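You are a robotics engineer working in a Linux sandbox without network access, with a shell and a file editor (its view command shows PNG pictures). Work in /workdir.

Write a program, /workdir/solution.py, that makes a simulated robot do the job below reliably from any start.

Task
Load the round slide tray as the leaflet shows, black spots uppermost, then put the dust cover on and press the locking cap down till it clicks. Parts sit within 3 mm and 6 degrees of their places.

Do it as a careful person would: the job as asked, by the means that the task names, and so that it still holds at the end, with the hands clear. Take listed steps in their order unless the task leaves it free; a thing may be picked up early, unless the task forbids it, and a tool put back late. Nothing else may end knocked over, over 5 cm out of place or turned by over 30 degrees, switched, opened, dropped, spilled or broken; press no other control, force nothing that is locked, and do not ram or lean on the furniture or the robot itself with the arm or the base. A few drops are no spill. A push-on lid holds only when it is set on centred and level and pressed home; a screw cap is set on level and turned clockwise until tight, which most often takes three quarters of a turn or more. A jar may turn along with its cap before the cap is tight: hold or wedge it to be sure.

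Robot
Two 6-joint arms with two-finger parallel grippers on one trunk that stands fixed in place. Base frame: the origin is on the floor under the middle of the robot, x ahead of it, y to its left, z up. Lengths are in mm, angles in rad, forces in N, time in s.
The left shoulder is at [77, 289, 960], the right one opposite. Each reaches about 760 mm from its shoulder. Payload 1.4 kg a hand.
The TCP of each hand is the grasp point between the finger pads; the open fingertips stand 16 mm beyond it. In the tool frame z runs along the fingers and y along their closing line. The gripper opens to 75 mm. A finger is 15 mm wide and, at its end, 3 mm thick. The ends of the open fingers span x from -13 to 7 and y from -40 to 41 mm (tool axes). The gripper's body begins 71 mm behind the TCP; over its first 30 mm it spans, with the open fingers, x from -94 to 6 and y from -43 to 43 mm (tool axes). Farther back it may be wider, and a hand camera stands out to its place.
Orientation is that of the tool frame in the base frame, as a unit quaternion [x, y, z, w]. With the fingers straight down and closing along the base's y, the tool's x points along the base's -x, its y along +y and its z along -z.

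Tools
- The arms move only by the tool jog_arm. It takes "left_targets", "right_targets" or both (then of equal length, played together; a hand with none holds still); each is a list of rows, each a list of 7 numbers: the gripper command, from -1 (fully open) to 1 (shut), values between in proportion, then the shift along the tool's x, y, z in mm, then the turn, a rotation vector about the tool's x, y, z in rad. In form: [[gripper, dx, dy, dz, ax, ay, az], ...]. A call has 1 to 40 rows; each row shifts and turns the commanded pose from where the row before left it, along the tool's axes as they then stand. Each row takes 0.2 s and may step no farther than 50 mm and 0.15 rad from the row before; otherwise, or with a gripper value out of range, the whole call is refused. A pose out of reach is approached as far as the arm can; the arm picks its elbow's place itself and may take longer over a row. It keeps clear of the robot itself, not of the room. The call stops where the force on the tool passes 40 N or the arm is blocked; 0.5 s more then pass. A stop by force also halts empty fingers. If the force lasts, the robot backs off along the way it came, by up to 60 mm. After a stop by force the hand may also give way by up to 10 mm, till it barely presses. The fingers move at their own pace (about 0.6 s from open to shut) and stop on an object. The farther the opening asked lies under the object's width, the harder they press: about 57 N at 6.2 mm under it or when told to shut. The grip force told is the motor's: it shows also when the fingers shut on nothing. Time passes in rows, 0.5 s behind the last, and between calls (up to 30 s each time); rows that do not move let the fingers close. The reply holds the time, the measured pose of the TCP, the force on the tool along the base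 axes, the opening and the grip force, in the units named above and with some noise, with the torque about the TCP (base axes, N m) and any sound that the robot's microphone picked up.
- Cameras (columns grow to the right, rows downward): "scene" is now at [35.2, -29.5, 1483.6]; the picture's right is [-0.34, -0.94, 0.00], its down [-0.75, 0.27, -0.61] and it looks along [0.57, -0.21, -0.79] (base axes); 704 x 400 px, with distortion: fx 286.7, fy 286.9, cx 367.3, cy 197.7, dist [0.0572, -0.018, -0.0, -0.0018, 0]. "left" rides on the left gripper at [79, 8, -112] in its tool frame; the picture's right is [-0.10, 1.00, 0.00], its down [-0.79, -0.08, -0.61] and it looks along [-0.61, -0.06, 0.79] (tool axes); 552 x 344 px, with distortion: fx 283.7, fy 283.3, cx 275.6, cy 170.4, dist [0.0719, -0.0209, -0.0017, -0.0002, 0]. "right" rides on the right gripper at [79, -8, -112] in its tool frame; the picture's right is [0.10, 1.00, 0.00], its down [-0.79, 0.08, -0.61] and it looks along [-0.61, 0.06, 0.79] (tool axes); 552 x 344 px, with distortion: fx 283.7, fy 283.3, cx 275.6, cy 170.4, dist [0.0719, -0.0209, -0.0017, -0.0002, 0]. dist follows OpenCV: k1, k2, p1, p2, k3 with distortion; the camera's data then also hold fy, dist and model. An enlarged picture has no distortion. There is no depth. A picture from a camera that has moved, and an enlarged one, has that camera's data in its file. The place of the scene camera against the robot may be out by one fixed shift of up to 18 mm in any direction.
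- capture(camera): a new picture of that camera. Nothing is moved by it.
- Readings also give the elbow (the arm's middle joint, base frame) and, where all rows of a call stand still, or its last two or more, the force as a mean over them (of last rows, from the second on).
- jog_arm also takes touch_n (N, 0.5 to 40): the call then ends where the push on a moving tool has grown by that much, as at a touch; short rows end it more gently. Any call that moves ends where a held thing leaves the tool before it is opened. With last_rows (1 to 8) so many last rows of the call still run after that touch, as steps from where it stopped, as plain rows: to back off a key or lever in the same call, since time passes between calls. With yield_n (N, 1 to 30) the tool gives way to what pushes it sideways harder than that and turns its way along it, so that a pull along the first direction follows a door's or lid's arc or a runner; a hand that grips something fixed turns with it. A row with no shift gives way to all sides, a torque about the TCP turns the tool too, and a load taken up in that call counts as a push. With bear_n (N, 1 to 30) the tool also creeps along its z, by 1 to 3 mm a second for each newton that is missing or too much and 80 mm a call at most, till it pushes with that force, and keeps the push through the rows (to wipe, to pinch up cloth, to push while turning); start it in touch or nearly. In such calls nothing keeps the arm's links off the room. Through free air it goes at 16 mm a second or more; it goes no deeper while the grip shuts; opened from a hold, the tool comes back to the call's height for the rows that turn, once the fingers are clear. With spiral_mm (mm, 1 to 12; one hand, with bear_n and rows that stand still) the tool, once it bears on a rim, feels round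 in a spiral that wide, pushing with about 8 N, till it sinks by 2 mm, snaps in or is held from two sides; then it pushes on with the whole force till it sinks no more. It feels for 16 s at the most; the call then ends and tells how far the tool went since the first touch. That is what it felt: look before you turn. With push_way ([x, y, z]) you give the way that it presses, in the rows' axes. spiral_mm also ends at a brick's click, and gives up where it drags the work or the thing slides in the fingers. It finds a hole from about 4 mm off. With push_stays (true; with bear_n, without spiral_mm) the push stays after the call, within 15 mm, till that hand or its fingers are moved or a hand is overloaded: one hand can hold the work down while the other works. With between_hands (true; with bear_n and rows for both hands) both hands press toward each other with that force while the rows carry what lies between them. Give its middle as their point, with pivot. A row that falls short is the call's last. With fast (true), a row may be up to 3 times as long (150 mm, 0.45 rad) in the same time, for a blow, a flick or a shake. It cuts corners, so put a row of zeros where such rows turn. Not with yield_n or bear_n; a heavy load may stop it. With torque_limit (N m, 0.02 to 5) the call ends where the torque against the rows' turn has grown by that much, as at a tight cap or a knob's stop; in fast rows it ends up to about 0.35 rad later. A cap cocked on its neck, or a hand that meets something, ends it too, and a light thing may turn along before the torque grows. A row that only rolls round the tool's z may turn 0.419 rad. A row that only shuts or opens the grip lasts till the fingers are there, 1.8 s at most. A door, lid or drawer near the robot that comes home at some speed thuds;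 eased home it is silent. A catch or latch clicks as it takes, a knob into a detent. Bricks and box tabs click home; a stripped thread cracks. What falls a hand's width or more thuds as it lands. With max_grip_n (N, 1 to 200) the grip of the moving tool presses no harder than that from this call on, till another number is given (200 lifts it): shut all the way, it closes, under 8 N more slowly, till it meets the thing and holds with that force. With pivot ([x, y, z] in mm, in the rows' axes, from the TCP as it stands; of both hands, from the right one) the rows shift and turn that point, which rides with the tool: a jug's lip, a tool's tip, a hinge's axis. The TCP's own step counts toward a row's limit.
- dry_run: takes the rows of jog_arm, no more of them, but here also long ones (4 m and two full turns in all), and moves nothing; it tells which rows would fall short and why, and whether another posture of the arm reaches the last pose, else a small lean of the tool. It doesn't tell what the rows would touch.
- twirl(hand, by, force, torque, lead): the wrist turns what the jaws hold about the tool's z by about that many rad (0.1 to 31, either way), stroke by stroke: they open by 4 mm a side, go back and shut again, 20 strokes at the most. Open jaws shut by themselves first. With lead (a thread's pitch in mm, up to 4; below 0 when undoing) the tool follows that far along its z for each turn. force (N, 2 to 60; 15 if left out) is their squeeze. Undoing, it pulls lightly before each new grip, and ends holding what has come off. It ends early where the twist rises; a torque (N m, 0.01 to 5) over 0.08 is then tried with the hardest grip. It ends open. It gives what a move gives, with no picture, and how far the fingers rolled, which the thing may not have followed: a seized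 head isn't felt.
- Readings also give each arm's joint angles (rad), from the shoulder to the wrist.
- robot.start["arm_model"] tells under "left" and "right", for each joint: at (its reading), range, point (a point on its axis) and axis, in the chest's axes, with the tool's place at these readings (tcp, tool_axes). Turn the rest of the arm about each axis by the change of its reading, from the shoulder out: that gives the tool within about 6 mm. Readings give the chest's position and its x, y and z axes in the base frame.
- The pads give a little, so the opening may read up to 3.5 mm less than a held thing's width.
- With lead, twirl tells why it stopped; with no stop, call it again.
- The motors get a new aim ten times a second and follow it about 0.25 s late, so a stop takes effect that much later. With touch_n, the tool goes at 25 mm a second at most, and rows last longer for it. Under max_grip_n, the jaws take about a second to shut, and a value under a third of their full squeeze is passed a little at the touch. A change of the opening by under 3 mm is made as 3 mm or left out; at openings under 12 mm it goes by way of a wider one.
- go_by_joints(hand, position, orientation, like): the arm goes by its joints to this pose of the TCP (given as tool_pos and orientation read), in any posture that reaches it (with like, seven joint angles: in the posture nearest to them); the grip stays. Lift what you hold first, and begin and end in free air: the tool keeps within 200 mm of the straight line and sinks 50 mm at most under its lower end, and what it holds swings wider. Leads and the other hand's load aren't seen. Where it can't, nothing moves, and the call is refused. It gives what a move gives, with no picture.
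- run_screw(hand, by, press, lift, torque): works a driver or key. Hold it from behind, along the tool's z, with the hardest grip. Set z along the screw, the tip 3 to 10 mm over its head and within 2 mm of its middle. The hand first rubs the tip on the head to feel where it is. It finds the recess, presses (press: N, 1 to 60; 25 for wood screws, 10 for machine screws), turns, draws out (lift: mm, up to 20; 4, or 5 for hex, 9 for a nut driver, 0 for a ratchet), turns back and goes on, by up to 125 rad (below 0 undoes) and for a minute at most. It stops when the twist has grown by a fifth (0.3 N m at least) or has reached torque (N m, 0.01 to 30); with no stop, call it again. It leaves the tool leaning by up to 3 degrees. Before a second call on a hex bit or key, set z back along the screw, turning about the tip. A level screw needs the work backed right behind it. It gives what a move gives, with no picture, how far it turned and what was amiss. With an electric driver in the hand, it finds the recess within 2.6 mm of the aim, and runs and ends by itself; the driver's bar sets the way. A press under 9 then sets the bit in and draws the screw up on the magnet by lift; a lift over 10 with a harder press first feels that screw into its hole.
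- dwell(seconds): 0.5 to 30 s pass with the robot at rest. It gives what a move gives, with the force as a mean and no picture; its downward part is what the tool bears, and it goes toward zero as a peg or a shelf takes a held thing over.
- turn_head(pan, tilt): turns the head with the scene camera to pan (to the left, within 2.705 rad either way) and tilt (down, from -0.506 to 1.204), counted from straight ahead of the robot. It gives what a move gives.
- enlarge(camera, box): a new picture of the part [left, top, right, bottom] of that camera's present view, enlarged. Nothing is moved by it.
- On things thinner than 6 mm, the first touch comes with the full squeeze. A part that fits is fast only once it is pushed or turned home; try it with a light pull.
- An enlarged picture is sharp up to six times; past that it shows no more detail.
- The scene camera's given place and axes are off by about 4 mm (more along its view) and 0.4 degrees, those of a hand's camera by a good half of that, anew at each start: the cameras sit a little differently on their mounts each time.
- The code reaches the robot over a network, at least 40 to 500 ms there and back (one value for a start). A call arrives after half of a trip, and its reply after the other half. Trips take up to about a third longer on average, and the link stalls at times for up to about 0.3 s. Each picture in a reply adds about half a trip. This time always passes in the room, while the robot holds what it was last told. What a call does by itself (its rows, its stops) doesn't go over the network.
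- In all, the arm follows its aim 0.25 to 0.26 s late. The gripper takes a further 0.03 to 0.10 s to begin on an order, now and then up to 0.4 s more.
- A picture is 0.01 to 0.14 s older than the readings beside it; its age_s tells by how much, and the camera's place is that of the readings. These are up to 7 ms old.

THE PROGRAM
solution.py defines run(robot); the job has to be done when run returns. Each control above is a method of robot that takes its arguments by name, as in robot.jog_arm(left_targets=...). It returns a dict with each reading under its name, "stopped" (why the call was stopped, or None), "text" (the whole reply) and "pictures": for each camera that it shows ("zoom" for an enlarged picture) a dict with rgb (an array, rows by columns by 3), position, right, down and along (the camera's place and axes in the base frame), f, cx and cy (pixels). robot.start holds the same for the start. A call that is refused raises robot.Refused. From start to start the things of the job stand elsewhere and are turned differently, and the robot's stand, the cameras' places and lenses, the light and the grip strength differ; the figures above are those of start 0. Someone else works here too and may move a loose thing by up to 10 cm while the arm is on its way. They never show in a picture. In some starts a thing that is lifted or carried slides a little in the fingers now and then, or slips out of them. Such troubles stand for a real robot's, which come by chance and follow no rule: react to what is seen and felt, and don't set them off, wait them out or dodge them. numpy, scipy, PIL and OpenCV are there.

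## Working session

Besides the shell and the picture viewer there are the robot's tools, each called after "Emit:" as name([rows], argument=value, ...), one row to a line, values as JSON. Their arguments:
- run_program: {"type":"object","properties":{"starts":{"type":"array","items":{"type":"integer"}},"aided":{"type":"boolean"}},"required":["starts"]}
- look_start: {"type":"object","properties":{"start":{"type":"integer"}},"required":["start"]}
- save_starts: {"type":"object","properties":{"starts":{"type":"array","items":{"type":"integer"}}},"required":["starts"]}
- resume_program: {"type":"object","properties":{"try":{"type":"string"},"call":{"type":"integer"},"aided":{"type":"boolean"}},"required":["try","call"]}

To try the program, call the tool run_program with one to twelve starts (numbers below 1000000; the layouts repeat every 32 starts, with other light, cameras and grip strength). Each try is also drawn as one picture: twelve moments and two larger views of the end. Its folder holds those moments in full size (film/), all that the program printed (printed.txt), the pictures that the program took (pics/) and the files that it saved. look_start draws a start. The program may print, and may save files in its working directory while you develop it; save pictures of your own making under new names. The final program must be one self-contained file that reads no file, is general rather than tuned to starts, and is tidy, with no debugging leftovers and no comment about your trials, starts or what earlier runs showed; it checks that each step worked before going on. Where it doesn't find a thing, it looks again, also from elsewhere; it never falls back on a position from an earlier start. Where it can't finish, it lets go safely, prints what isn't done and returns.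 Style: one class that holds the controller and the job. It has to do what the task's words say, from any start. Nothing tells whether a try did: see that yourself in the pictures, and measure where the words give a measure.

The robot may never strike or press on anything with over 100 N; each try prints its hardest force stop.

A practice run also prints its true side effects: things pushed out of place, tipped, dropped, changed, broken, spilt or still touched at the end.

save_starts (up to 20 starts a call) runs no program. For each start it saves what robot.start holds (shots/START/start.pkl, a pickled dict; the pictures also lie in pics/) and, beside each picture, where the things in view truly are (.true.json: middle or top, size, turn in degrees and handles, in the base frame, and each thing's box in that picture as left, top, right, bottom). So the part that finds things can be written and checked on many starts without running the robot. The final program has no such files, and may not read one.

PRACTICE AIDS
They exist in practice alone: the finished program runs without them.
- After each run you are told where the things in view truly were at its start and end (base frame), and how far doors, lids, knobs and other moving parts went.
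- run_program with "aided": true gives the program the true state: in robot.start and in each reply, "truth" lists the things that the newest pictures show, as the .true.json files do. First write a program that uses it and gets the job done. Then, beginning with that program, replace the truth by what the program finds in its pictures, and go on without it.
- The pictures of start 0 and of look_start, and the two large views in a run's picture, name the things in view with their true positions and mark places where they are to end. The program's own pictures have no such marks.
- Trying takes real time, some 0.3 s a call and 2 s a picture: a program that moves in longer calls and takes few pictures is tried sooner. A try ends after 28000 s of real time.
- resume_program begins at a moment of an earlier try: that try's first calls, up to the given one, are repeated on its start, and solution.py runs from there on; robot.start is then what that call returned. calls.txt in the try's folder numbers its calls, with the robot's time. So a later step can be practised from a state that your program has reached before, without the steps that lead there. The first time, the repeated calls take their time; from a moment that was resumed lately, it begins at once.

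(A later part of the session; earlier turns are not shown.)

```bash
cd /workdir; ls; ls dev; cat dev/sm.sh; sh dev/sm.sh 32 2>/dev/null | head -80
```

```text
dev
pics
runs
shots
solution.py
start0
__pycache__
base.py
build.sh
cal5.pkl
data.py
e1.py
e2.py
e3.py
e4.py
final.py
full.py
kin.py
mont.py
old
p1_geom.py
p2_models.py
p3_arm.py
p4_ctrl.py
p5_job.py
redo.py
sag.pkl
show.py
sm.sh
sol.py
sol_v1.py
sub.py
t1.py
t10.py
t11.py
t12.py
t13.py
t14.py
t15.py
t16.py
t17.py
t18.py
t19.py
t2.py
t20.py
t21.py
t22.py
t23.py
t24.py
t25.py
t26.py
t27.py
t28.py
t29.py
t3.py
t30.py
t31.py
t32.py
t4.py
t5.py
t6.py
t7.py
t8.py
t9.py
vis.py
wrap.py
# short summary of traces
for d in /workdir/runs/$(printf %03d $1)_start${2:-*}; do echo "== $d"; awk '/STOPPED|TEXT|Error|cpu|steps|MISHAP|released c|LAG|Not done|Gave up|no watcher|drag|pressing/{print} /share=/{split($5,a,"="); if(a[2]<0.55 && $2!="scene")print} /entered/{split($0,a,"["); n=split(a[3],b," "); if(b[n]+0>7)print}' $d/trace.txt | grep -v "^\[[0-9]\]\|^\[1[01]\]\|heard: snap$" | cut -c1-${3:-170}; done
== /workdir/runs/032_start12
[357] t=592.9 released cover [ 0.4 -0.4  0.  -0.1  0.1 -0. ]
[387] t=641.0 released cap [-0.1 -0.1 -1.2  0.2 -0.1  0. ]
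cpu 25.294525200000002 clock 652.5 calls 389 pics 104
== /workdir/runs/032_start13
[79] t=128.4 no watcher
   TEXT 160 right hand out of reach, approached as far as the arm can: row 3 (row 3: the arm would meet the robot's body; short by 6.0 mm and 0.0 rad)
[160] STOPPED None
[160] t=251.6 entered [0.7 0.4 8.5]
   TEXT 165 right hand out of reach, approached as far as the arm can: row 3 (row 3: the arm would meet the robot's body; short by 4.0 mm and 0.0 rad)
[165] STOPPED None
[165] t=257.4 entered [0.6 0.3 8.9]
   TEXT 173 right hand out of reach, approached as far as the arm can: row 3 (row 3: the arm would meet the robot's body; short by 5.0 mm and 0.0 rad)
[173] STOPPED None
[173] t=264.7 entered [0.5 0.1 8.4]
   TEXT 179 right hand out of reach, approached as far as the arm can: row 3 (row 3: the arm would meet the robot's body; short by 4.0 mm and 0.0 rad)
[179] STOPPED None
[179] t=271.5 entered [0.3 0.3 7.7]
   TEXT 187 right hand out of reach, approached as far as the arm can: row 3 (row 3: the arm would meet the robot's body; short by 4.0 mm and 0.0 rad)
[187] STOPPED None
[187] t=278.7 entered [0.3 1.1 8.8]
   TEXT 192 right hand out of reach, approached as far as the arm can: row 3 (row 3: the arm would meet the robot's body; short by 5.0 mm and 0.0 rad)
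[192] STOPPED None
[192] t=284.5 entered [ 0.4 -0.8  8.1]
   TEXT 201 right hand out of reach, approached as far as the arm can: row 3 (row 3: the arm would meet the robot's body; short by 6.0 mm and 0.0 rad)
[201] STOPPED None
[201] t=292.7 entered [0.3 0.1 8.5]
   TEXT 205 right hand out of reach, approached as far as the arm can: row 3 (row 3: the arm would meet the robot's body; short by 5.0 mm and 0.0 rad)
[205] STOPPED None
[205] t=297.6 entered [0.7 0.5 8.9]
[206] t=299.1 MISHAP the red slide is held up over its place
   TEXT 219 right hand out of reach, approached as far as the arm can: row 3 (row 3: the arm would meet the robot's body; short by 5.0 mm and 0.0 rad)
[219] STOPPED None
[219] t=309.5 entered [0.6 0.1 7.8]
   TEXT 223 right hand out of reach, approached as far as the arm can: row 3 (row 3: the arm would meet the robot's body; short by 5.0 mm and 0.0 rad)
[223] STOPPED None
   TEXT 231 right hand out of reach, approached as far as the arm can: row 3 (row 3: the arm would meet the robot's body; short by 4.0 mm and 0.0 rad)
[231] STOPPED None
[231] t=321.6 entered [0.9 0.2 8.8]
   TEXT 236 right hand out of reach, approached as far as the arm can: row 3 (row 3: the arm would meet the robot's body; short by 6.0 mm and 0.0 rad)
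[236] STOPPED None
[236] t=327.4 entered [ 0.3 -0.5  8.9]
   TEXT 244 right hand out of reach, approached as far as the arm can: row 3 (row 3: the arm would meet the robot's body; short by 4.0 mm and 0.0 rad)
[244] STOPPED None
[244] t=334.7 entered [0.7 0.2 8.7]
   TEXT 251 right hand out of reach, approached as far as the arm can: row 3 (row 3: the arm would meet the robot's body; short by 6.0 mm and 0.0 rad)
[251] STOPPED None
[251] t=342.5 entered [1.1 0.6 8.7]
   TEXT 259 right hand out of reach, approached as far as the arm can: row 3 (row 3: the arm would meet the robot's body; short by 5.0 mm and 0.0 rad)
[259] STOPPED None
[259] t=349.7 entered [0.2 0.2 9.2]
   TEXT 263 right hand out of reach, approached as far as the arm can: row 3 (row 3: the arm would meet the robot's body; short by 6.0 mm and 0.0 rad)
[263] STOPPED None
[264] t=356.1 MISHAP the red slide is held up over its place
   TEXT 277 right hand out of reach, approached as far as the arm can: row 3 (row 3: the arm would meet the robot's body; short by 5.0 mm and 0.0 rad)
[277] STOPPED None
[277] t=366.6 entered [1.2 0.4 8.7]
   TEXT 281 right hand out of reach, approached as far as the arm can: row 3 (row 3: the arm would meet the robot's body; short by 6.0 mm and 0.0 rad)
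[281] STOPPED None
[281] t=371.5 entered [0.2 0.2 8.8]
   TEXT 289 right hand out of reach, approached as far as the arm can: row 3 (row 3: the arm would meet the robot's body; short by 4.0 mm and 0.0 rad)
[289] STOPPED None
[289] t=378.6 entered [ 1.  -0.2  8.8]
   TEXT 293 right hand out of reach, approached as far as the arm can: row 3 (row 3: the arm would meet the robot's body; short by 5.0 mm and 0.0 rad)
[293] STOPPED None
[293] t=383.5 entered [0.1 0.8 9.1]
   TEXT 301 right hand out of reach, approached as far as the arm can: row 3 (row 3: the arm would meet the robot's body; short by 5.0 mm and 0.0 rad)
[301] STOPPED None
[301] t=390.6 entered [0.2 0.6 9.2]
   TEXT 305 right hand out of reach, approached as far as the arm can: row 3 (row 3: the arm would meet the robot's body; short by 6.0 mm and 0.0 rad)
[305] STOPPED None
[305] t=395.5 entered [1.3 0.3 8.1]
   TEXT 313 right hand out of reach, approached as far as the arm can: row 3 (row 3: the arm would meet the robot's body; short by 5.0 mm and 0.0 rad)
[313] STOPPED None
[313] t=402.6 entered [ 0.4 -0.4  9.7]
   TEXT 317 right hand out of reach, approached as far as the arm can: row 3 (row 3: the arm would meet the robot's body; short by 5.0 mm and 0.0 rad)
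[317] STOPPED None
[317] t=407.5 entered [ 0.9 -0.2  8.7]
[318] t=409.1 MISHAP the red slide is held up over its place
   TEXT 331 right hand out of reach, approached as far as the arm can: row 3 (row 3: the arm would meet the robot's body; short by 5.0 mm and 0.0 rad)
```

```bash
cd /workdir/dev; wc -l p*.py; cat p1_geom.py p2_models.py p3_arm.py
```

```text
  388 p1_geom.py
  162 p2_models.py
   86 p3_arm.py
  533 p4_ctrl.py
  452 p5_job.py
 1621 total
"""Load the round slide tray, put its dust cover on and click the locking cap home.

Lengths are in mm and angles in rad; a pose is a 4 x 4 matrix. The arms are soft and their
readings are some degrees off, so every grasp and every placing is aimed by fitting a model
of the part to a picture from the camera of the hand that does it.
"""
import copy
import itertools
import math
from types import SimpleNamespace

import cv2
import numpy as np
from scipy.optimize import linear_sum_assignment
from scipy.spatial.transform import Rotation

# The leaflet's order, clockwise from the red mark.
ORDER = ("blue", "yellow", "red", "white", "green", "orange", "purple", "pink")

# Sizes of the parts; heights count from the table.
TABLE = 740.0
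SLIDE, SLIDE_THICK = 50.0, 3.0
TRAY_R, TRAY_TOP, RIM_R, RIM_TOP = 88.0, 31.2, 83.0, 33.2
SLOT_R, SLOT_HALF, SLOT_FLOOR, PITCH = 57.0, 2.05, 6.0, math.pi / 6
HUB_R, HUB_TOP, PIN_R, PIN_TOP = 19.8, 57.2, 6.0, 88.0
RACK_PITCH, RACK_TOP, RACK_HALF, RACK_FLOOR, RACK_GAP = 36.0, 22.0, 33.0, 6.0, 4.6
COVER_R, COVER_TOP, KNOB_R, KNOB_TOP = 92.2, 18.0, 20.0, 34.0
CAP_R, CAP_TOP = 12.8, 21.0

# The tints that edges are sought by; an edge's layer is its tint's number here, 0 is brightness.
TINTS = {"bright": None, "blue": (36, 66, 142), "yellow": (209, 180, 50), "red": (130, 23, 20),
         "white": (220, 215, 215), "green": (46, 110, 58), "orange": (180, 92, 34), "purple": (88, 48, 132),
         "pink": (208, 134, 157), "any": None, "clear": (122, 118, 116), "wood": (163, 127, 89)}
LAYERS = list(TINTS)

X, Y, Z = np.eye(3)
SLIDE_HALF, FILM_HALF = np.array([SLIDE, SLIDE_THICK, SLIDE]) / 2, np.array([18, 2.4, 13])
DEG = math.pi / 180
PROBE = np.array([0.1] * 3 + [0.001] * 3)


# ---------------------------------------------------------------- geometry

def turn(vector):
    return cv2.Rodrigues(np.asarray(vector, float))[0]


def turn_of(rotation):
    return Rotation.from_matrix(rotation).as_rotvec()


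def frame(place=(0, 0, 0), rotation=np.eye(3)):
    pose = np.eye(4)
    pose[:3, :3], pose[:3, 3] = rotation, place
    return pose


def nudge(step):
    """The pose of a small shift and turn, given as six numbers."""
    return frame(step[:3], turn(step[3:6]))


def step_of(pose):
    return np.r_[pose[:3, 3], turn_of(pose[:3, :3])]


def inverse(pose):
    return frame(-pose[:3, :3].T @ pose[:3, 3], pose[:3, :3].T)


def apply(pose, points):
    return np.asarray(points, float) @ pose[:3, :3].T + pose[:3, 3]


def upright(place, yaw=0.0):
    return frame(place, turn(Z * yaw))


def raised(pose, height):
    return frame(Z * height) @ pose


def backed(pose, length):
    """A tool's pose, drawn back along its fingers."""
    return pose @ frame(-Z * length)


def heading(vector):
    return math.atan2(vector[1], vector[0])


def wrap(angle):
    return (angle + math.pi) % math.tau - math.pi


def unit(vector):
    return vector / np.linalg.norm(vector, axis=-1, keepdims=True)


def radial(angles):
    return np.stack([np.cos(angles), np.sin(angles), np.zeros_like(angles)], -1)


def pointing(azimuth, tilt):
    """Fingers down, then leant by tilt so that they point towards azimuth."""
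    return turn(Z * azimuth) @ turn(-Y * tilt) @ np.diag([-1.0, 1.0, -1.0])


def square(rotation):
    u, _, v = np.linalg.svd(rotation)
    return u @ v


# ---------------------------------------------------------------- cameras

def make_view(picture):
    axes = square(np.c_[picture["right"], picture["down"], picture["along"]])
    return SimpleNamespace(
        rgb=picture["rgb"], pose=frame(picture["position"], axes),
        f=np.array([picture["f"], picture.get("fy", picture["f"])]),
        c=np.array([picture["cx"], picture["cy"]]),
        dist=np.array(picture.get("dist", np.zeros(5)), float),
        smooth=cv2.GaussianBlur(picture["rgb"].astype(np.float32), (0, 0), 0.7),
        clear=np.ones(picture["rgb"].shape[:2], np.uint8), layers={})


def hue(rgb):
    """A colour's shares of red, green and blue; the darkest count as grey."""
    rgb = np.asarray(rgb, np.float32) + 5
    return rgb / rgb.sum(-1, keepdims=True)


def layer(view, name):
    """A picture's brightness (1 if well lit), or its likeness (0 to 1) to a tint or to any but wood."""
    if name not in view.layers:
        value = view.smooth.max(2)
        if name == "bright":
            image = value / np.percentile(value, 70)
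        elif name == "any":
            image = 1 - layer(view, "wood")
        else:
            tint = hue(TINTS[name])
            span = max(0.11, np.linalg.norm(tint - hue(TINTS["wood"])))
            lit = np.clip((value - 50) / (150 if name == "white" else 30), 0, 1) if span < 0.13 else 1
            image = np.exp(-np.square(hue(view.smooth) - tint).sum(2) / (0.7 * span) ** 2) * lit
        view.layers[name] = image.astype(np.float32)
    return view.layers[name]


def project(view, points):
    local = (np.asarray(points, float) - view.pose[:3, 3]) @ view.pose[:3, :3]
    depth = np.maximum(local[..., 2], 1.0)
    x, y = local[..., 0] / depth, local[..., 1] / depth
    k1, k2, p1, p2, k3 = view.dist
    r = np.minimum(x * x + y * y, 2.4)
    gain = 1 + r * (k1 + r * (k2 + r * k3))
    return np.stack([x * gain + 2 * p1 * x * y + p2 * (r + 2 * x * x),
                     y * gain + p1 * (r + 2 * y * y) + 2 * p2 * x * y], -1) * view.f + view.c


def on_level(view, pixels, height):
    """Where the rays through these pixels meet a level plane."""
    matrix = np.array([[view.f[0], 0, view.c[0]], [0, view.f[1], view.c[1]], [0, 0, 1]])
    flat = cv2.undistortPoints(np.asarray(pixels, float).reshape(-1, 1, 2), matrix, view.dist)
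    rays = np.c_[flat.reshape(-1, 2), np.ones(len(flat))] @ view.pose[:3, :3].T
    return view.pose[:3, 3] + rays * ((height - view.pose[2, 3]) / rays[:, 2:])


def sample(image, pixels, method=cv2.INTER_LINEAR):
    """The picture's values at these pixels; 0 outside of it."""
    pixels = np.asarray(pixels, np.float32)
    if not pixels.size:
        return np.zeros(pixels.shape[:-1] + image.shape[2:], image.dtype)
    rows = pixels.reshape(len(pixels), -1, 2)
    return cv2.remap(image, rows, None, method).reshape(pixels.shape[:-1] + image.shape[2:])


def in_sight(view, points):
    return sample(view.clear, project(view, points), cv2.INTER_NEAREST) > 0


def hand_pieces(width):
    """Corners of the convex pieces of a gripper that is open so wide, in its tool frame."""
    outline = ((16, -7, 3), (0, -19, 7), (-40, -55, 18), (-66, -97, 25))
    pieces = [np.array([(x, side * (width / 2 + y), z) for z, back, thick in outline[i:i + 2]
                        for x in (6, back) for y in (0, thick)])
              for side in (1, -1) for i in range(3)]
    reach = max(52, width / 2 + 25)
    pieces.append(np.array([(x, y, z) for x in (-97, 10) for y in (-reach, reach) for z in (-62, -95)]))
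    return pieces


def blank(view, points, margin):
    """Mark the outline round these points as hidden."""
    hull = cv2.convexHull(np.clip(project(view, points), -4000, 4000).astype(np.int32))
    cv2.fillConvexPoly(view.clear, hull, 0)
    if margin:
        cv2.polylines(view.clear, [hull], True, 0, 2 * margin)


# ---------------------------------------------------------------- fitting edges

def edge_set(points, along, rising, tint="bright"):
    """Points on edges, each with the edge's direction and the side on which its layer rises."""
    points = np.asarray(points, float).reshape(-1, 3)
    spread = [np.broadcast_to(v, points.shape) for v in (along, rising)]
    return np.c_[points, spread[0], spread[1], np.full(len(points), LAYERS.index(tint))]


def edge_normals(view, pose, edges):
    """Where the edge points lie in the picture, and which way their layers rise there."""
    points = apply(pose, edges[:, :3])
    pixels = project(view, points)
    along = unit(project(view, points + 0.5 * edges[:, 3:6] @ pose[:3, :3].T) - pixels + 1e-9)
    normal = np.c_[-along[:, 1], along[:, 0]]
    rising = project(view, points + 0.5 * edges[:, 6:9] @ pose[:3, :3].T) - pixels
    return pixels, normal * np.where((rising * normal).sum(1) < 0, -1, 1)[:, None]


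def seek_edges(view, pose, edges, reach):
    """Search across each edge for the sharpest step at which its layer rises."""
    pixels, normal = edge_normals(view, pose, edges)
    offsets = np.arange(-reach - 1, reach + 1.01, 0.5)
    path = pixels[:, None] + offsets[:, None] * normal[:, None]
    rise, gate = np.zeros((2, len(edges), len(offsets) - 2))
    for index in np.unique(edges[:, 9]).astype(int):
        chosen, image = edges[:, 9] == index, layer(view, LAYERS[index])
        if index == 0:
            profile = sample(image, path[chosen])
            rise[chosen], gate[chosen] = profile[:, 2:] - profile[:, :-2], 1
        else:
            profile, inner, step = sample(view.smooth, path[chosen]) / 220, path[chosen, 1:-1], normal[chosen, None]
            rise[chosen] = np.linalg.norm(profile[:, 2:] - profile[:, :-2], axis=2)
            gate[chosen] = np.clip(2.5 * (sample(image, inner + 1.6 * step) - sample(image, inner - 2.2 * step)), 0, 1)
    clear = sample(view.clear, path, cv2.INTER_NEAREST) > 0
    rise[~(clear[:, 2:] & clear[:, :-2])] = -1
    peaks = (rise[:, 1:-1] >= np.maximum(rise[:, :-2], rise[:, 2:])) & (np.minimum(rise[:, :-2], rise[:, 2:]) > 0)
    merit = peaks * rise[:, 1:-1] * gate[:, 1:-1]
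    rows, best = np.arange(len(edges)), (merit * (1 - 0.35 * (offsets[2:-2] / reach) ** 2)).argmax(1)
    low, top, high = (rise[rows, best + i] for i in range(3))
    offset = offsets[best + 2] + 0.25 * (low - high) / np.minimum(low - 2 * top + high, -1e-9)
    seen = clear[:, len(offsets) // 2]
    found = seen & (merit[rows, best] > np.where(edges[:, 9] == 0, 0.02, 0.012))
    return pixels + np.where(found, offset, 0)[:, None] * normal, normal, found, seen


def fit_edges(view, pose, model, reaches, expected, weight):
    """Move a pose until the model's edges lie on the picture's.

    model(eye) gives the edges seen from a point of the thing's frame; weight (6 x 6) holds the
    pose to the expected one. Blur may move all edges alike, which is fitted too. The result
    tells how many edge points agree, what share that is of those in sight, and how firmly they
    fix each of the six directions.
    """
    nudges = [nudge(row) for row in np.diag(PROBE)]
    for reach in reaches:
        edges = model(apply(inverse(pose), view.pose[:3, 3]))
        targets, normal, found, seen = seek_edges(view, pose, edges, reach)
        if found.sum() < 8:
            return SimpleNamespace(pose=pose, agree=0, share=0.0, seen=seen.sum())
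        points, targets, normal = edges[found, :3], targets[found], normal[found]

        def misses(trial):
            return ((project(view, apply(trial, points)) - targets) * normal).sum(1)

        scale, blur = max(0.7, reach / 3.5), 0.0
        for soft in (2 * scale, 1.4 * scale, scale, scale):
            miss = misses(pose)
            slope = np.stack([misses(pose @ small) - miss for small in nudges], 1) / PROBE
            trust = 1 / (soft * (1 + ((miss - blur) / soft) ** 2)) ** 2
            common = trust / (trust.sum() + 0.4 ** -2)
            blur = common @ miss
            firmness = slope.T @ (trust[:, None] * (slope - common @ slope))
            pull = slope.T @ (trust * (miss - blur)) + weight @ step_of(inverse(expected) @ pose)
            pose = pose @ nudge(-np.linalg.solve(firmness + weight, pull))
    agree = int((np.abs(misses(pose) - np.clip(blur, -0.5, 0.5)) < 0.9).sum())
    return SimpleNamespace(pose=pose, agree=agree, share=agree / seen.sum(), seen=seen.sum(), firmness=firmness)


def likely_shifts(view, pose, model, spread, count):
    """Poses within this spread (6 x 6) that move the whole outline onto the picture's edges."""
    edges = model(apply(inverse(pose), view.pose[:3, 3]))
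    edges = edges[::max(1, len(edges) // 160)]
    pixels, normal = edge_normals(view, pose, edges)
    middle = edges[:, :3].mean(0)
    slope = np.stack([project(view, apply(pose @ nudge(row), middle)) - project(view, apply(pose, middle))
                      for row in np.diag(PROBE)], 1) / PROBE
    scatter = slope @ spread @ slope.T
    reach = int(min(90, 3.2 * math.sqrt(scatter.diagonal().max()))) // 2 * 2 + 2
    steps = np.arange(-reach, reach + 1, 2)
    shifts = np.stack(np.meshgrid(steps, steps, indexing="ij"), -1)
    places = np.rint(pixels).astype(int) + shifts[:, :, None]
    column = np.clip(places[..., 0], 0, view.clear.shape[1] - 1)
    row = np.clip(places[..., 1], 0, view.clear.shape[0] - 1)
    clear = cv2.erode(view.clear, np.ones((5, 5)), borderValue=0)
    score = np.zeros(shifts.shape[:2], np.float32)
    for index in np.unique(edges[:, 9]).astype(int):
        chosen = edges[:, 9] == index
        down, right = (g * clear for g in np.gradient(cv2.GaussianBlur(layer(view, LAYERS[index]), (0, 0), 1.6)))
        at = row[..., chosen], column[..., chosen]
        score += np.tanh(20 * (right[at] * normal[chosen, 0] + down[at] * normal[chosen, 1])).sum(-1)
    tops = score >= cv2.dilate(score, np.ones((5, 5)))
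    best = shifts[tops][np.argsort(-score[tops])[:count]]
    return [pose @ nudge(spread @ slope.T @ np.linalg.solve(scatter, shift)) for shift in best]


def match(view, expected, model, spread, good=0.75):
    """The best fit of a model within this spread (6 x 6) of its expected pose."""
    weight = np.linalg.inv(spread)
    fits = [fit_edges(view, expected, model, (6, 4, 3, 2), expected, weight)]
    if fits[0].share < good:
        fits += [fit_edges(view, start, model, (9, 7, 5, 4, 3, 2, 2), expected, weight)
                 for start in likely_shifts(view, expected, model, spread, 5)]
    return max(fits, key=lambda fit: fit.agree * fit.share)


def behind_post(points, eye, radius, top):
    """Whether an upright post on the frame's origin hides these points."""
    way = eye - points
    last = np.clip((top - points[:, 2]) / np.maximum(way[:, 2], 1e-6), 0, 1)
    nearest = np.clip(-(points[:, :2] * way[:, :2]).sum(1) / (way[:, :2] ** 2).sum(1), 0, last)
    gap = np.linalg.norm(points[:, :2] + nearest[:, None] * way[:, :2], axis=1)
    return (gap < radius) & (points[:, 2] < top)


def behind_box(points, eye, half):
    """Whether a box of these half sizes about the frame's origin hides these points."""
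    way = eye - points + 1e-9
    first, second = (-half - points) / way, (half - points) / way
    enter, leave = np.minimum(first, second).max(1), np.maximum(first, second).min(1)
    return (enter < leave) & (leave > 0) & (enter < 1)


def behind_slide(points, eye, slide, margin=2.0):
    back = inverse(slide)
    return behind_box(apply(back, points), apply(back, eye), SLIDE_HALF + margin)


def post_sides(eye, radius, heights, outward=1, tint="bright"):
    """The two upright outlines of a post on the frame's origin."""
    spread = math.acos(min(1.0, radius / math.hypot(eye[0], eye[1])))
< truncated 58 characters >d]))
    return np.vstack([edge_set(side * radius + np.outer(heights, Z), Z, outward * side, tint) for side in sides])


def ring_edges(eye, radius, height, facing, count=72, outward=1, tint="bright"):
    """The part of a level ring whose outside faces the eye by a cosine within this range."""
    out = radial((np.arange(count) + 0.5) * math.tau / count)
    cosine = (unit((eye - out * radius) * [1, 1, 0]) * out).sum(1)
    out = out[(cosine >= facing[0]) & (cosine <= facing[1])]
    return edge_set(out * radius + Z * height, np.cross(Z, out), outward * out, tint)


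# ---------------------------------------------------------------- the tray

def seat(slot):
    """Where a slide stands in the tray's frame; slot 0 is the first, and x points to the hub."""
    return upright(radial(np.array(-slot * PITCH)) * SLOT_R + Z * (SLOT_FLOOR + SLIDE / 2), math.pi - slot * PITCH)


def tray_edges(eye, loaded=()):
    parts = [ring_edges(eye, TRAY_R, RIM_TOP, (-1, -0.1)), ring_edges(eye, TRAY_R, 0, (0.4, 1), 48)]
    for slot in range(12):
        out = radial(np.array(-slot * PITCH))
        across = np.cross(Z, out)
        slant = eye @ across / max(eye[2] - TRAY_TOP, 1.0)
        line = np.outer(np.arange(36.0, 78, 4), out)
        for side in (1, -1) if slot not in loaded else ():
            if side * slant > 0.59:
                parts.append(edge_set(line + side * 3.4 * across + Z * TRAY_TOP, out, side * across))
            elif side * slant > -1.1:
                parts.append(edge_set(line + side * SLOT_HALF * across + Z * (TRAY_TOP - 2.3), out, side * across))
        if eye @ out > 31.2 - 0.5 * (eye[2] - TRAY_TOP):
            parts.append(edge_set(31.2 * out + np.outer([-5.5, 5.5], across) + Z * TRAY_TOP, across, out))
        out = radial(np.array((0.5 - slot) * PITCH))
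        across = np.cross(Z, out)
        chord = 81.8 * out + np.outer([-10.0, -5, 0, 5, 10], across) + Z * TRAY_TOP
        lip = chord + (eye - chord) * (RIM_TOP - TRAY_TOP) / max(eye[2] - TRAY_TOP, 1.0)
        hidden = np.linalg.norm(lip[:, :2], axis=1) > RIM_R
        lip = unit(lip[hidden] * [1, 1, 0])
        parts += [edge_set(chord[~hidden], across, -out), edge_set(lip * RIM_R + Z * RIM_TOP, np.cross(Z, lip), -lip)]
    edges = np.vstack(parts)
    edges = edges[~behind_post(edges[:, :3], eye, HUB_R + 2, HUB_TOP + 2)]
    edges = np.vstack([edges, ring_edges(eye, HUB_R, HUB_TOP, (-1, -0.3), 36), post_sides(eye, HUB_R, [44, 48, 52])])
    hidden = behind_post(edges[:, :3], eye, PIN_R + 2, PIN_TOP + 2)
    for slot in loaded:
        hidden |= behind_slide(edges[:, :3], eye, seat(slot))
    return edges[~hidden]


# ---------------------------------------------------------------- slides, rack, cover and cap

def slide_edges(eye, colour):
    """The outline of a slide, which is thin along its y, less what lies close behind its film."""
    half, axes, parts = SLIDE_HALF, np.eye(3), []
    for along in range(3):
        first, second = (along + 1) % 3, (along + 2) % 3
        line = np.outer([-0.6, 0, 0.6] if along == 1 else np.arange(-22.5, 23, 3), axes[along])
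        for one, other in ((1, 1), (1, -1), (-1, 1), (-1, -1)):
            shown = one * eye[first] > half[first], other * eye[second] > half[second]
            if shown[0] != shown[1]:
                corner = one * half[first] * axes[first] + other * half[second] * axes[second]
                inward = -other * axes[second] if shown[0] else -one * axes[first]
                parts.append(edge_set(line + corner, axes[along], inward, colour))
    edges = np.vstack(parts)
    return edges[~behind_box(edges[:, :3], eye, FILM_HALF)]


def moved(pose, edges):
    return np.c_[apply(pose, edges[:, :3]), edges[:, 3:6] @ pose[:3, :3].T, edges[:, 6:9] @ pose[:3, :3].T, edges[:, 9]]


def berth(index):
    """Where a slide stands in the rack's frame, whose y runs along the row."""
    return frame([0, (index - 3.5) * RACK_PITCH, RACK_FLOOR + SLIDE / 2])


def rack_edges(eye, racked):
    """The rack's slots and the slides in it; racked gives the tint for each slot that has one."""
    near = math.copysign(RACK_HALF, eye[0])
    parts = []
    for index in range(8):
        for side in (1, -1):
            y = berth(index)[1, 3] + side * RACK_GAP / 2
            tops = [-30.0, 30.0] if index in racked else np.arange(-30, 31, 7.5)
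            parts.append(edge_set([(x, y, RACK_TOP) for x in tops], X, side * Y))
            if abs(eye[0]) > RACK_HALF + 0.25 * eye[2]:
                parts.append(edge_set([(near, y, z) for z in (10, 14, 18)], Z, side * Y))
    for index, tint in racked.items():
        edges = moved(berth(index), slide_edges(eye - berth(index)[:3, 3], tint))
        parts.append(edges[edges[:, 2] > RACK_TOP + 2][::2])
    edges = np.vstack(parts)
    for index in racked:
        own = np.abs(edges[:, 1] - berth(index)[1, 3]) < SLIDE_THICK / 2 + 0.1
        edges = edges[own | ~behind_slide(edges[:, :3], eye, berth(index), 1.0)]
    return edges


def drum_edges(eye, radius, bottom, top, count, tint):
    """The outline of an upright drum of this tint."""
    heights = np.linspace(bottom, top, 6)[1:-1]
    far, near = (top, bottom) if eye[2] > top else (bottom, top)
    return np.vstack([ring_edges(eye, radius, far, (-1, -0.15), count, -1, tint),
                      ring_edges(eye, radius, near, (0.15, 1), count, -1, tint),
                      post_sides(eye, radius, heights, -1, tint)])


def cover_edges(eye):
    return drum_edges(eye, COVER_R, 0, COVER_TOP, 96, "clear")


def cap_edges(eye):
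    return drum_edges(eye, CAP_R, 0.6, CAP_TOP - 0.5, 36, "red")


def corners(thing):
    """The corners of a box round a thing, in its frame."""
    x, y, low, high = {"tray": (TRAY_R, TRAY_R, 0, HUB_TOP), "rack": (RACK_HALF, 142, 0, RACK_FLOOR + SLIDE),
                       "cover": (COVER_R, COVER_R, 0, COVER_TOP), "cap": (CAP_R, CAP_R, 0, CAP_TOP)
                       }.get(thing, (SLIDE / 2, SLIDE_THICK / 2, -SLIDE / 2, SLIDE / 2))
    return np.array([(a, b, c) for a in (-x, x) for b in (-y, y) for c in (low, high)])


def distance_to(thing, points):
    """How far these points of its frame are from the box or the drum round a thing."""
    if thing in ("tray", "cover", "cap"):
        points = np.c_[np.linalg.norm(points[:, :2], axis=1), 0 * points[:, 1], points[:, 2]]
    return np.linalg.norm(np.maximum(np.abs(points) - corners(thing).max(0), 0), axis=1)


# ---------------------------------------------------------------- searching the table

def ring(radius, height, count=16):
    return radial(np.arange(count) * math.tau / count) * radius + Z * height


def pattern(thing, racked=()):
    """What a thing on the table looks like from afar: (layer, points, weight), and the turns to try."""
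    if thing == "tray":
        return [("bright", ring(84, RIM_TOP), -1.5), ("bright", ring(22, TRAY_TOP, 8), -0.7),
                ("wood", ring(60, TRAY_TOP), -1), ("wood", ring(120, 0), 1), ("bright", ring(60, TRAY_TOP), 0.7)], [0]
    if thing == "covered tray":
        return [("wood", np.vstack([ring(70, 45), ring(35, 45, 8)]), -1.5), ("wood", ring(130, 30), 1),
                ("bright", ring(84, 10), -1), ("clear", ring(60, 60), 1)], [0]
    if thing == "cover":
        return [("clear", np.vstack([ring(45, COVER_TOP, 8), ring(80, COVER_TOP)]), 1), ("wood", ring(112, 0), 1),
                ("wood", ring(80, COVER_TOP), -0.5), ("clear", ring(112, 0), -1)], [0]
    if thing == "cap":
        return [("red", ring(6, CAP_TOP - 4, 6), 1.5), ("wood", ring(32, 0, 12), 1), ("red", ring(32, 0, 12), -1)], [0]
    if thing != "rack":
        return [(thing, ring(22, SLIDE_THICK), 2), (thing, ring(45, 0), -2), ("wood", ring(45, 0), 0.3)], [0]
    around = [(x, y, 0) for x in (-62, 62) for y in np.linspace(-140, 140, 6)]
    around += [(x, y, 0) for x in (-20, 20) for y in (-158, 158)]
    slots = [(x, (i - 3.5) * RACK_PITCH, RACK_TOP) for i in range(8) for x in (-28, 0, 28)]
    blocks = [(x, (i - 3) * RACK_PITCH, RACK_TOP) for i in range(7) for x in (-28, 28)]
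    parts = [("wood", around, 3), ("bright", slots, -2), ("bright", blocks, 1), ("wood", blocks, 1)]
    parts += [(tint, apply(berth(i), [(x, 0, 22) for x in (-18, 0, 18)]), 0.2) for i, tint in racked.items()]
    return parts, np.arange(-90, 90 if "any" in racked.values() else 270, 3) * DEG


def search(view, parts, yaws, centre, half, count, cell=3.0):
    """The poses, best first, at which a pattern matches within a square on the table."""
    edge = int(160 / cell)
    steps = (np.arange(2 * (int(half / cell) + edge) + 1) - int(half / cell) - edge) * cell
    grid = np.stack(np.meshgrid(centre[0] + steps, centre[1] + steps, [centre[2]], indexing="ij"), -1)[:, :, 0]
    size, maps = len(steps) - 2 * edge, {}
    for name, points, _ in parts:
        for height in {round(point[2]) for point in points}:
            if (name, height) not in maps:
                image = np.minimum(layer(view, name), 1.0)
                maps[name, height] = cv2.GaussianBlur(sample(image, project(view, grid + Z * height)), (0, 0), 0.7)
    best, best_yaw = np.full((size, size), -9, np.float32), np.zeros((size, size))
    for yaw in yaws:
        score = np.zeros((size, size), np.float32)
        for name, points, weight in parts:
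            for point in apply(upright(0 * Z, yaw), points):
                row, column = np.rint(point[:2] / cell).astype(int) + edge
                score += weight / len(points) * maps[name, round(point[2])][row:row + size, column:column + size]
        best_yaw[score > best] = yaw
        best = np.maximum(best, score)
    grid = grid[edge:-edge, edge:-edge]
    tops = (best >= cv2.dilate(best, np.ones((13, 13)))) & (sample(np.ones_like(view.clear), project(view, grid)) > 0)
    return [upright(grid[tops][i], best_yaw[tops][i]) for i in np.argsort(-best[tops])[:count]]


def tinted(view, tint, points):
    """How much of a tint the picture shows at those of these points that are in sight."""
    seen = in_sight(view, points)
    return sample(layer(view, tint), project(view, points))[seen].mean() if seen.any() else 0.0


def slide_shows(view, pose, colour):
    """How much of its colour a slide with this pose shows along its top."""
    return tinted(view, colour, apply(pose, [(x, 0, SLIDE / 2 - 0.7) for x in np.linspace(-20, 20, 9)]))


def tray_steps(view, pose, loaded):
    """By how many slots this pose of the tray must be turned to suit the red mark and the slides, if seen from above."""
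    if unit(view.pose[:3, 3] - apply(pose, Z * TRAY_TOP))[2] < 0.5:
        return 0
    mark = np.vstack([radial(np.array([0.3, 0.5, 0.7]) * PITCH) * r for r in (48, 56, 64)]) + Z * TRAY_TOP
    scores = []
    for steps in range(12):
        trial = pose @ upright(0 * Z, steps * PITCH)
        eye, points = apply(inverse(trial), view.pose[:3, 3]), mark
        for slot in loaded:
            points = points[~behind_slide(points, eye, seat(slot))]
        scores.append(tinted(view, "red", apply(trial, points)) * len(points) / 4.5 + 0.7 * (steps == 0)
                      + sum(slide_shows(view, trial @ seat(slot), ORDER[slot]) for slot in loaded))
    return int(np.argmax(scores))


# ---------------------------------------------------------------- the arms

JOINTS = [0, 1, 3, 4, 5, 6]

# The point of the tool that takes hold.
PINCH = np.array([0.0, 0.0, 11.0])
# Balls (x, y, z, radius) that enclose a hand with its camera and wrist, in the tool frame.
HAND_BALLS = np.array([(-3, 0, 0, 14), (-25, 0, -35, 32), (-44, 0, -85, 56), (-44, 0, -140, 45), (-44, 0, -190, 50),
                       (-44, 0, -240, 50), (35, 0, -120, 22), (79, 0, -112, 20)], float)
# Points all over an open gripper.
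HAND_SKIN = np.unique(np.vstack([(piece[:, None] + piece).reshape(-1, 3) / 2 for piece in hand_pieces(56)]), axis=0)
# The middle and the half sizes of the plate that the arms stand on.
PLATE, PLATE_HALF = np.array([0, 0, 823.0]), np.array([162, 440, 30.0])


def make_arm(start, hand):
    model = start["arm_model"][hand]
    chest = frame(start["chest position"], square(np.array(start["chest axes"]).T))
    return SimpleNamespace(
        at=np.array(model["at"])[JOINTS], limits=np.array(model["range"])[JOINTS],
        points=apply(chest, np.array(model["point"])[JOINTS]),
        axes=unit(np.array(model["axis"])[JOINTS]) @ chest[:3, :3].T,
        tool=chest @ frame(model["tcp"], square(np.array(model["tool_axes"]).T)))


def forward(arm, joints):
    """The tool's pose, and how it shifts and turns with each joint."""
    pose, points, axes = np.eye(4), np.zeros((6, 3)), np.zeros((6, 3))
    for i, (point, axis) in enumerate(zip(arm.points, arm.axes)):
        points[i], axes[i] = apply(pose, point), pose[:3, :3] @ axis
        rotation = turn(axis * (joints[i] - arm.at[i]))
        pose = pose @ frame(point - rotation @ point, rotation)
    pose = pose @ arm.tool
    return pose, np.vstack([np.cross(axes, pose[:3, 3] - points).T, axes.T])


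def solve_joints(arm, pose, guess=None):
    """Joint angles for a pose of the tool, with the elbow up; None if it is out of reach."""
    if guess is None:
        guess = [heading(pose[:3, 3] - arm.points[0]) * arm.axes[0, 2], 0.8, 1.2, 0.7, 1.57, 0.0]
    joints, scale = np.array(guess, float), np.array([1.0] * 3 + [200.0] * 3)
    for _ in range(30):
        now, slope = forward(arm, joints)
        miss = np.r_[pose[:3, 3] - now[:3, 3], turn_of(pose[:3, :3] @ now[:3, :3].T)] * scale
        if np.linalg.norm(miss) < 0.05:
            return joints
        slope = slope * scale[:, None]
        step = np.linalg.solve(slope.T @ slope + 20 * np.eye(6), slope.T @ miss)
        joints = joints + step * min(1, 0.5 / np.abs(step).max())
        joints[2] = max(joints[2], 0.28)
    return None


def hand_gap(first, second):
    """The free space between two hands with these poses."""
    gaps = np.linalg.norm(apply(first, HAND_BALLS[:, :3])[:, None] - apply(second, HAND_BALLS[:, :3]), axis=2)
    return (gaps - HAND_BALLS[:, 3:] - HAND_BALLS[:, 3]).min()


def from_plate(points):
    """The shortest ways from the robot's plate to these points."""
    return points - np.clip(points, PLATE - PLATE_HALF, PLATE + PLATE_HALF)


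def taking(point, azimuth, tilt):
    """The pose of a tool that takes hold at this point."""
    return frame(point, pointing(azimuth, tilt)) @ frame(-PINCH)


def eased(count):
    """Shares of a way, in so many steps, with a soft start and end."""
    even = np.arange(1, count + 1) / count
    return even if count < 3 else 0.35 * even + 0.65 * (1 - np.cos(math.pi * even)) / 2


def apart(first, last, lever=250):
    """How far two poses are apart, with a turn counted by its way at the end of a lever."""
    step = step_of(inverse(first) @ last)
    return max(np.linalg.norm(step[:3]), lever * np.linalg.norm(step[3:]))


def between(first, last, share):
    step = step_of(inverse(first) @ last)
    return first @ nudge(step * share)
```

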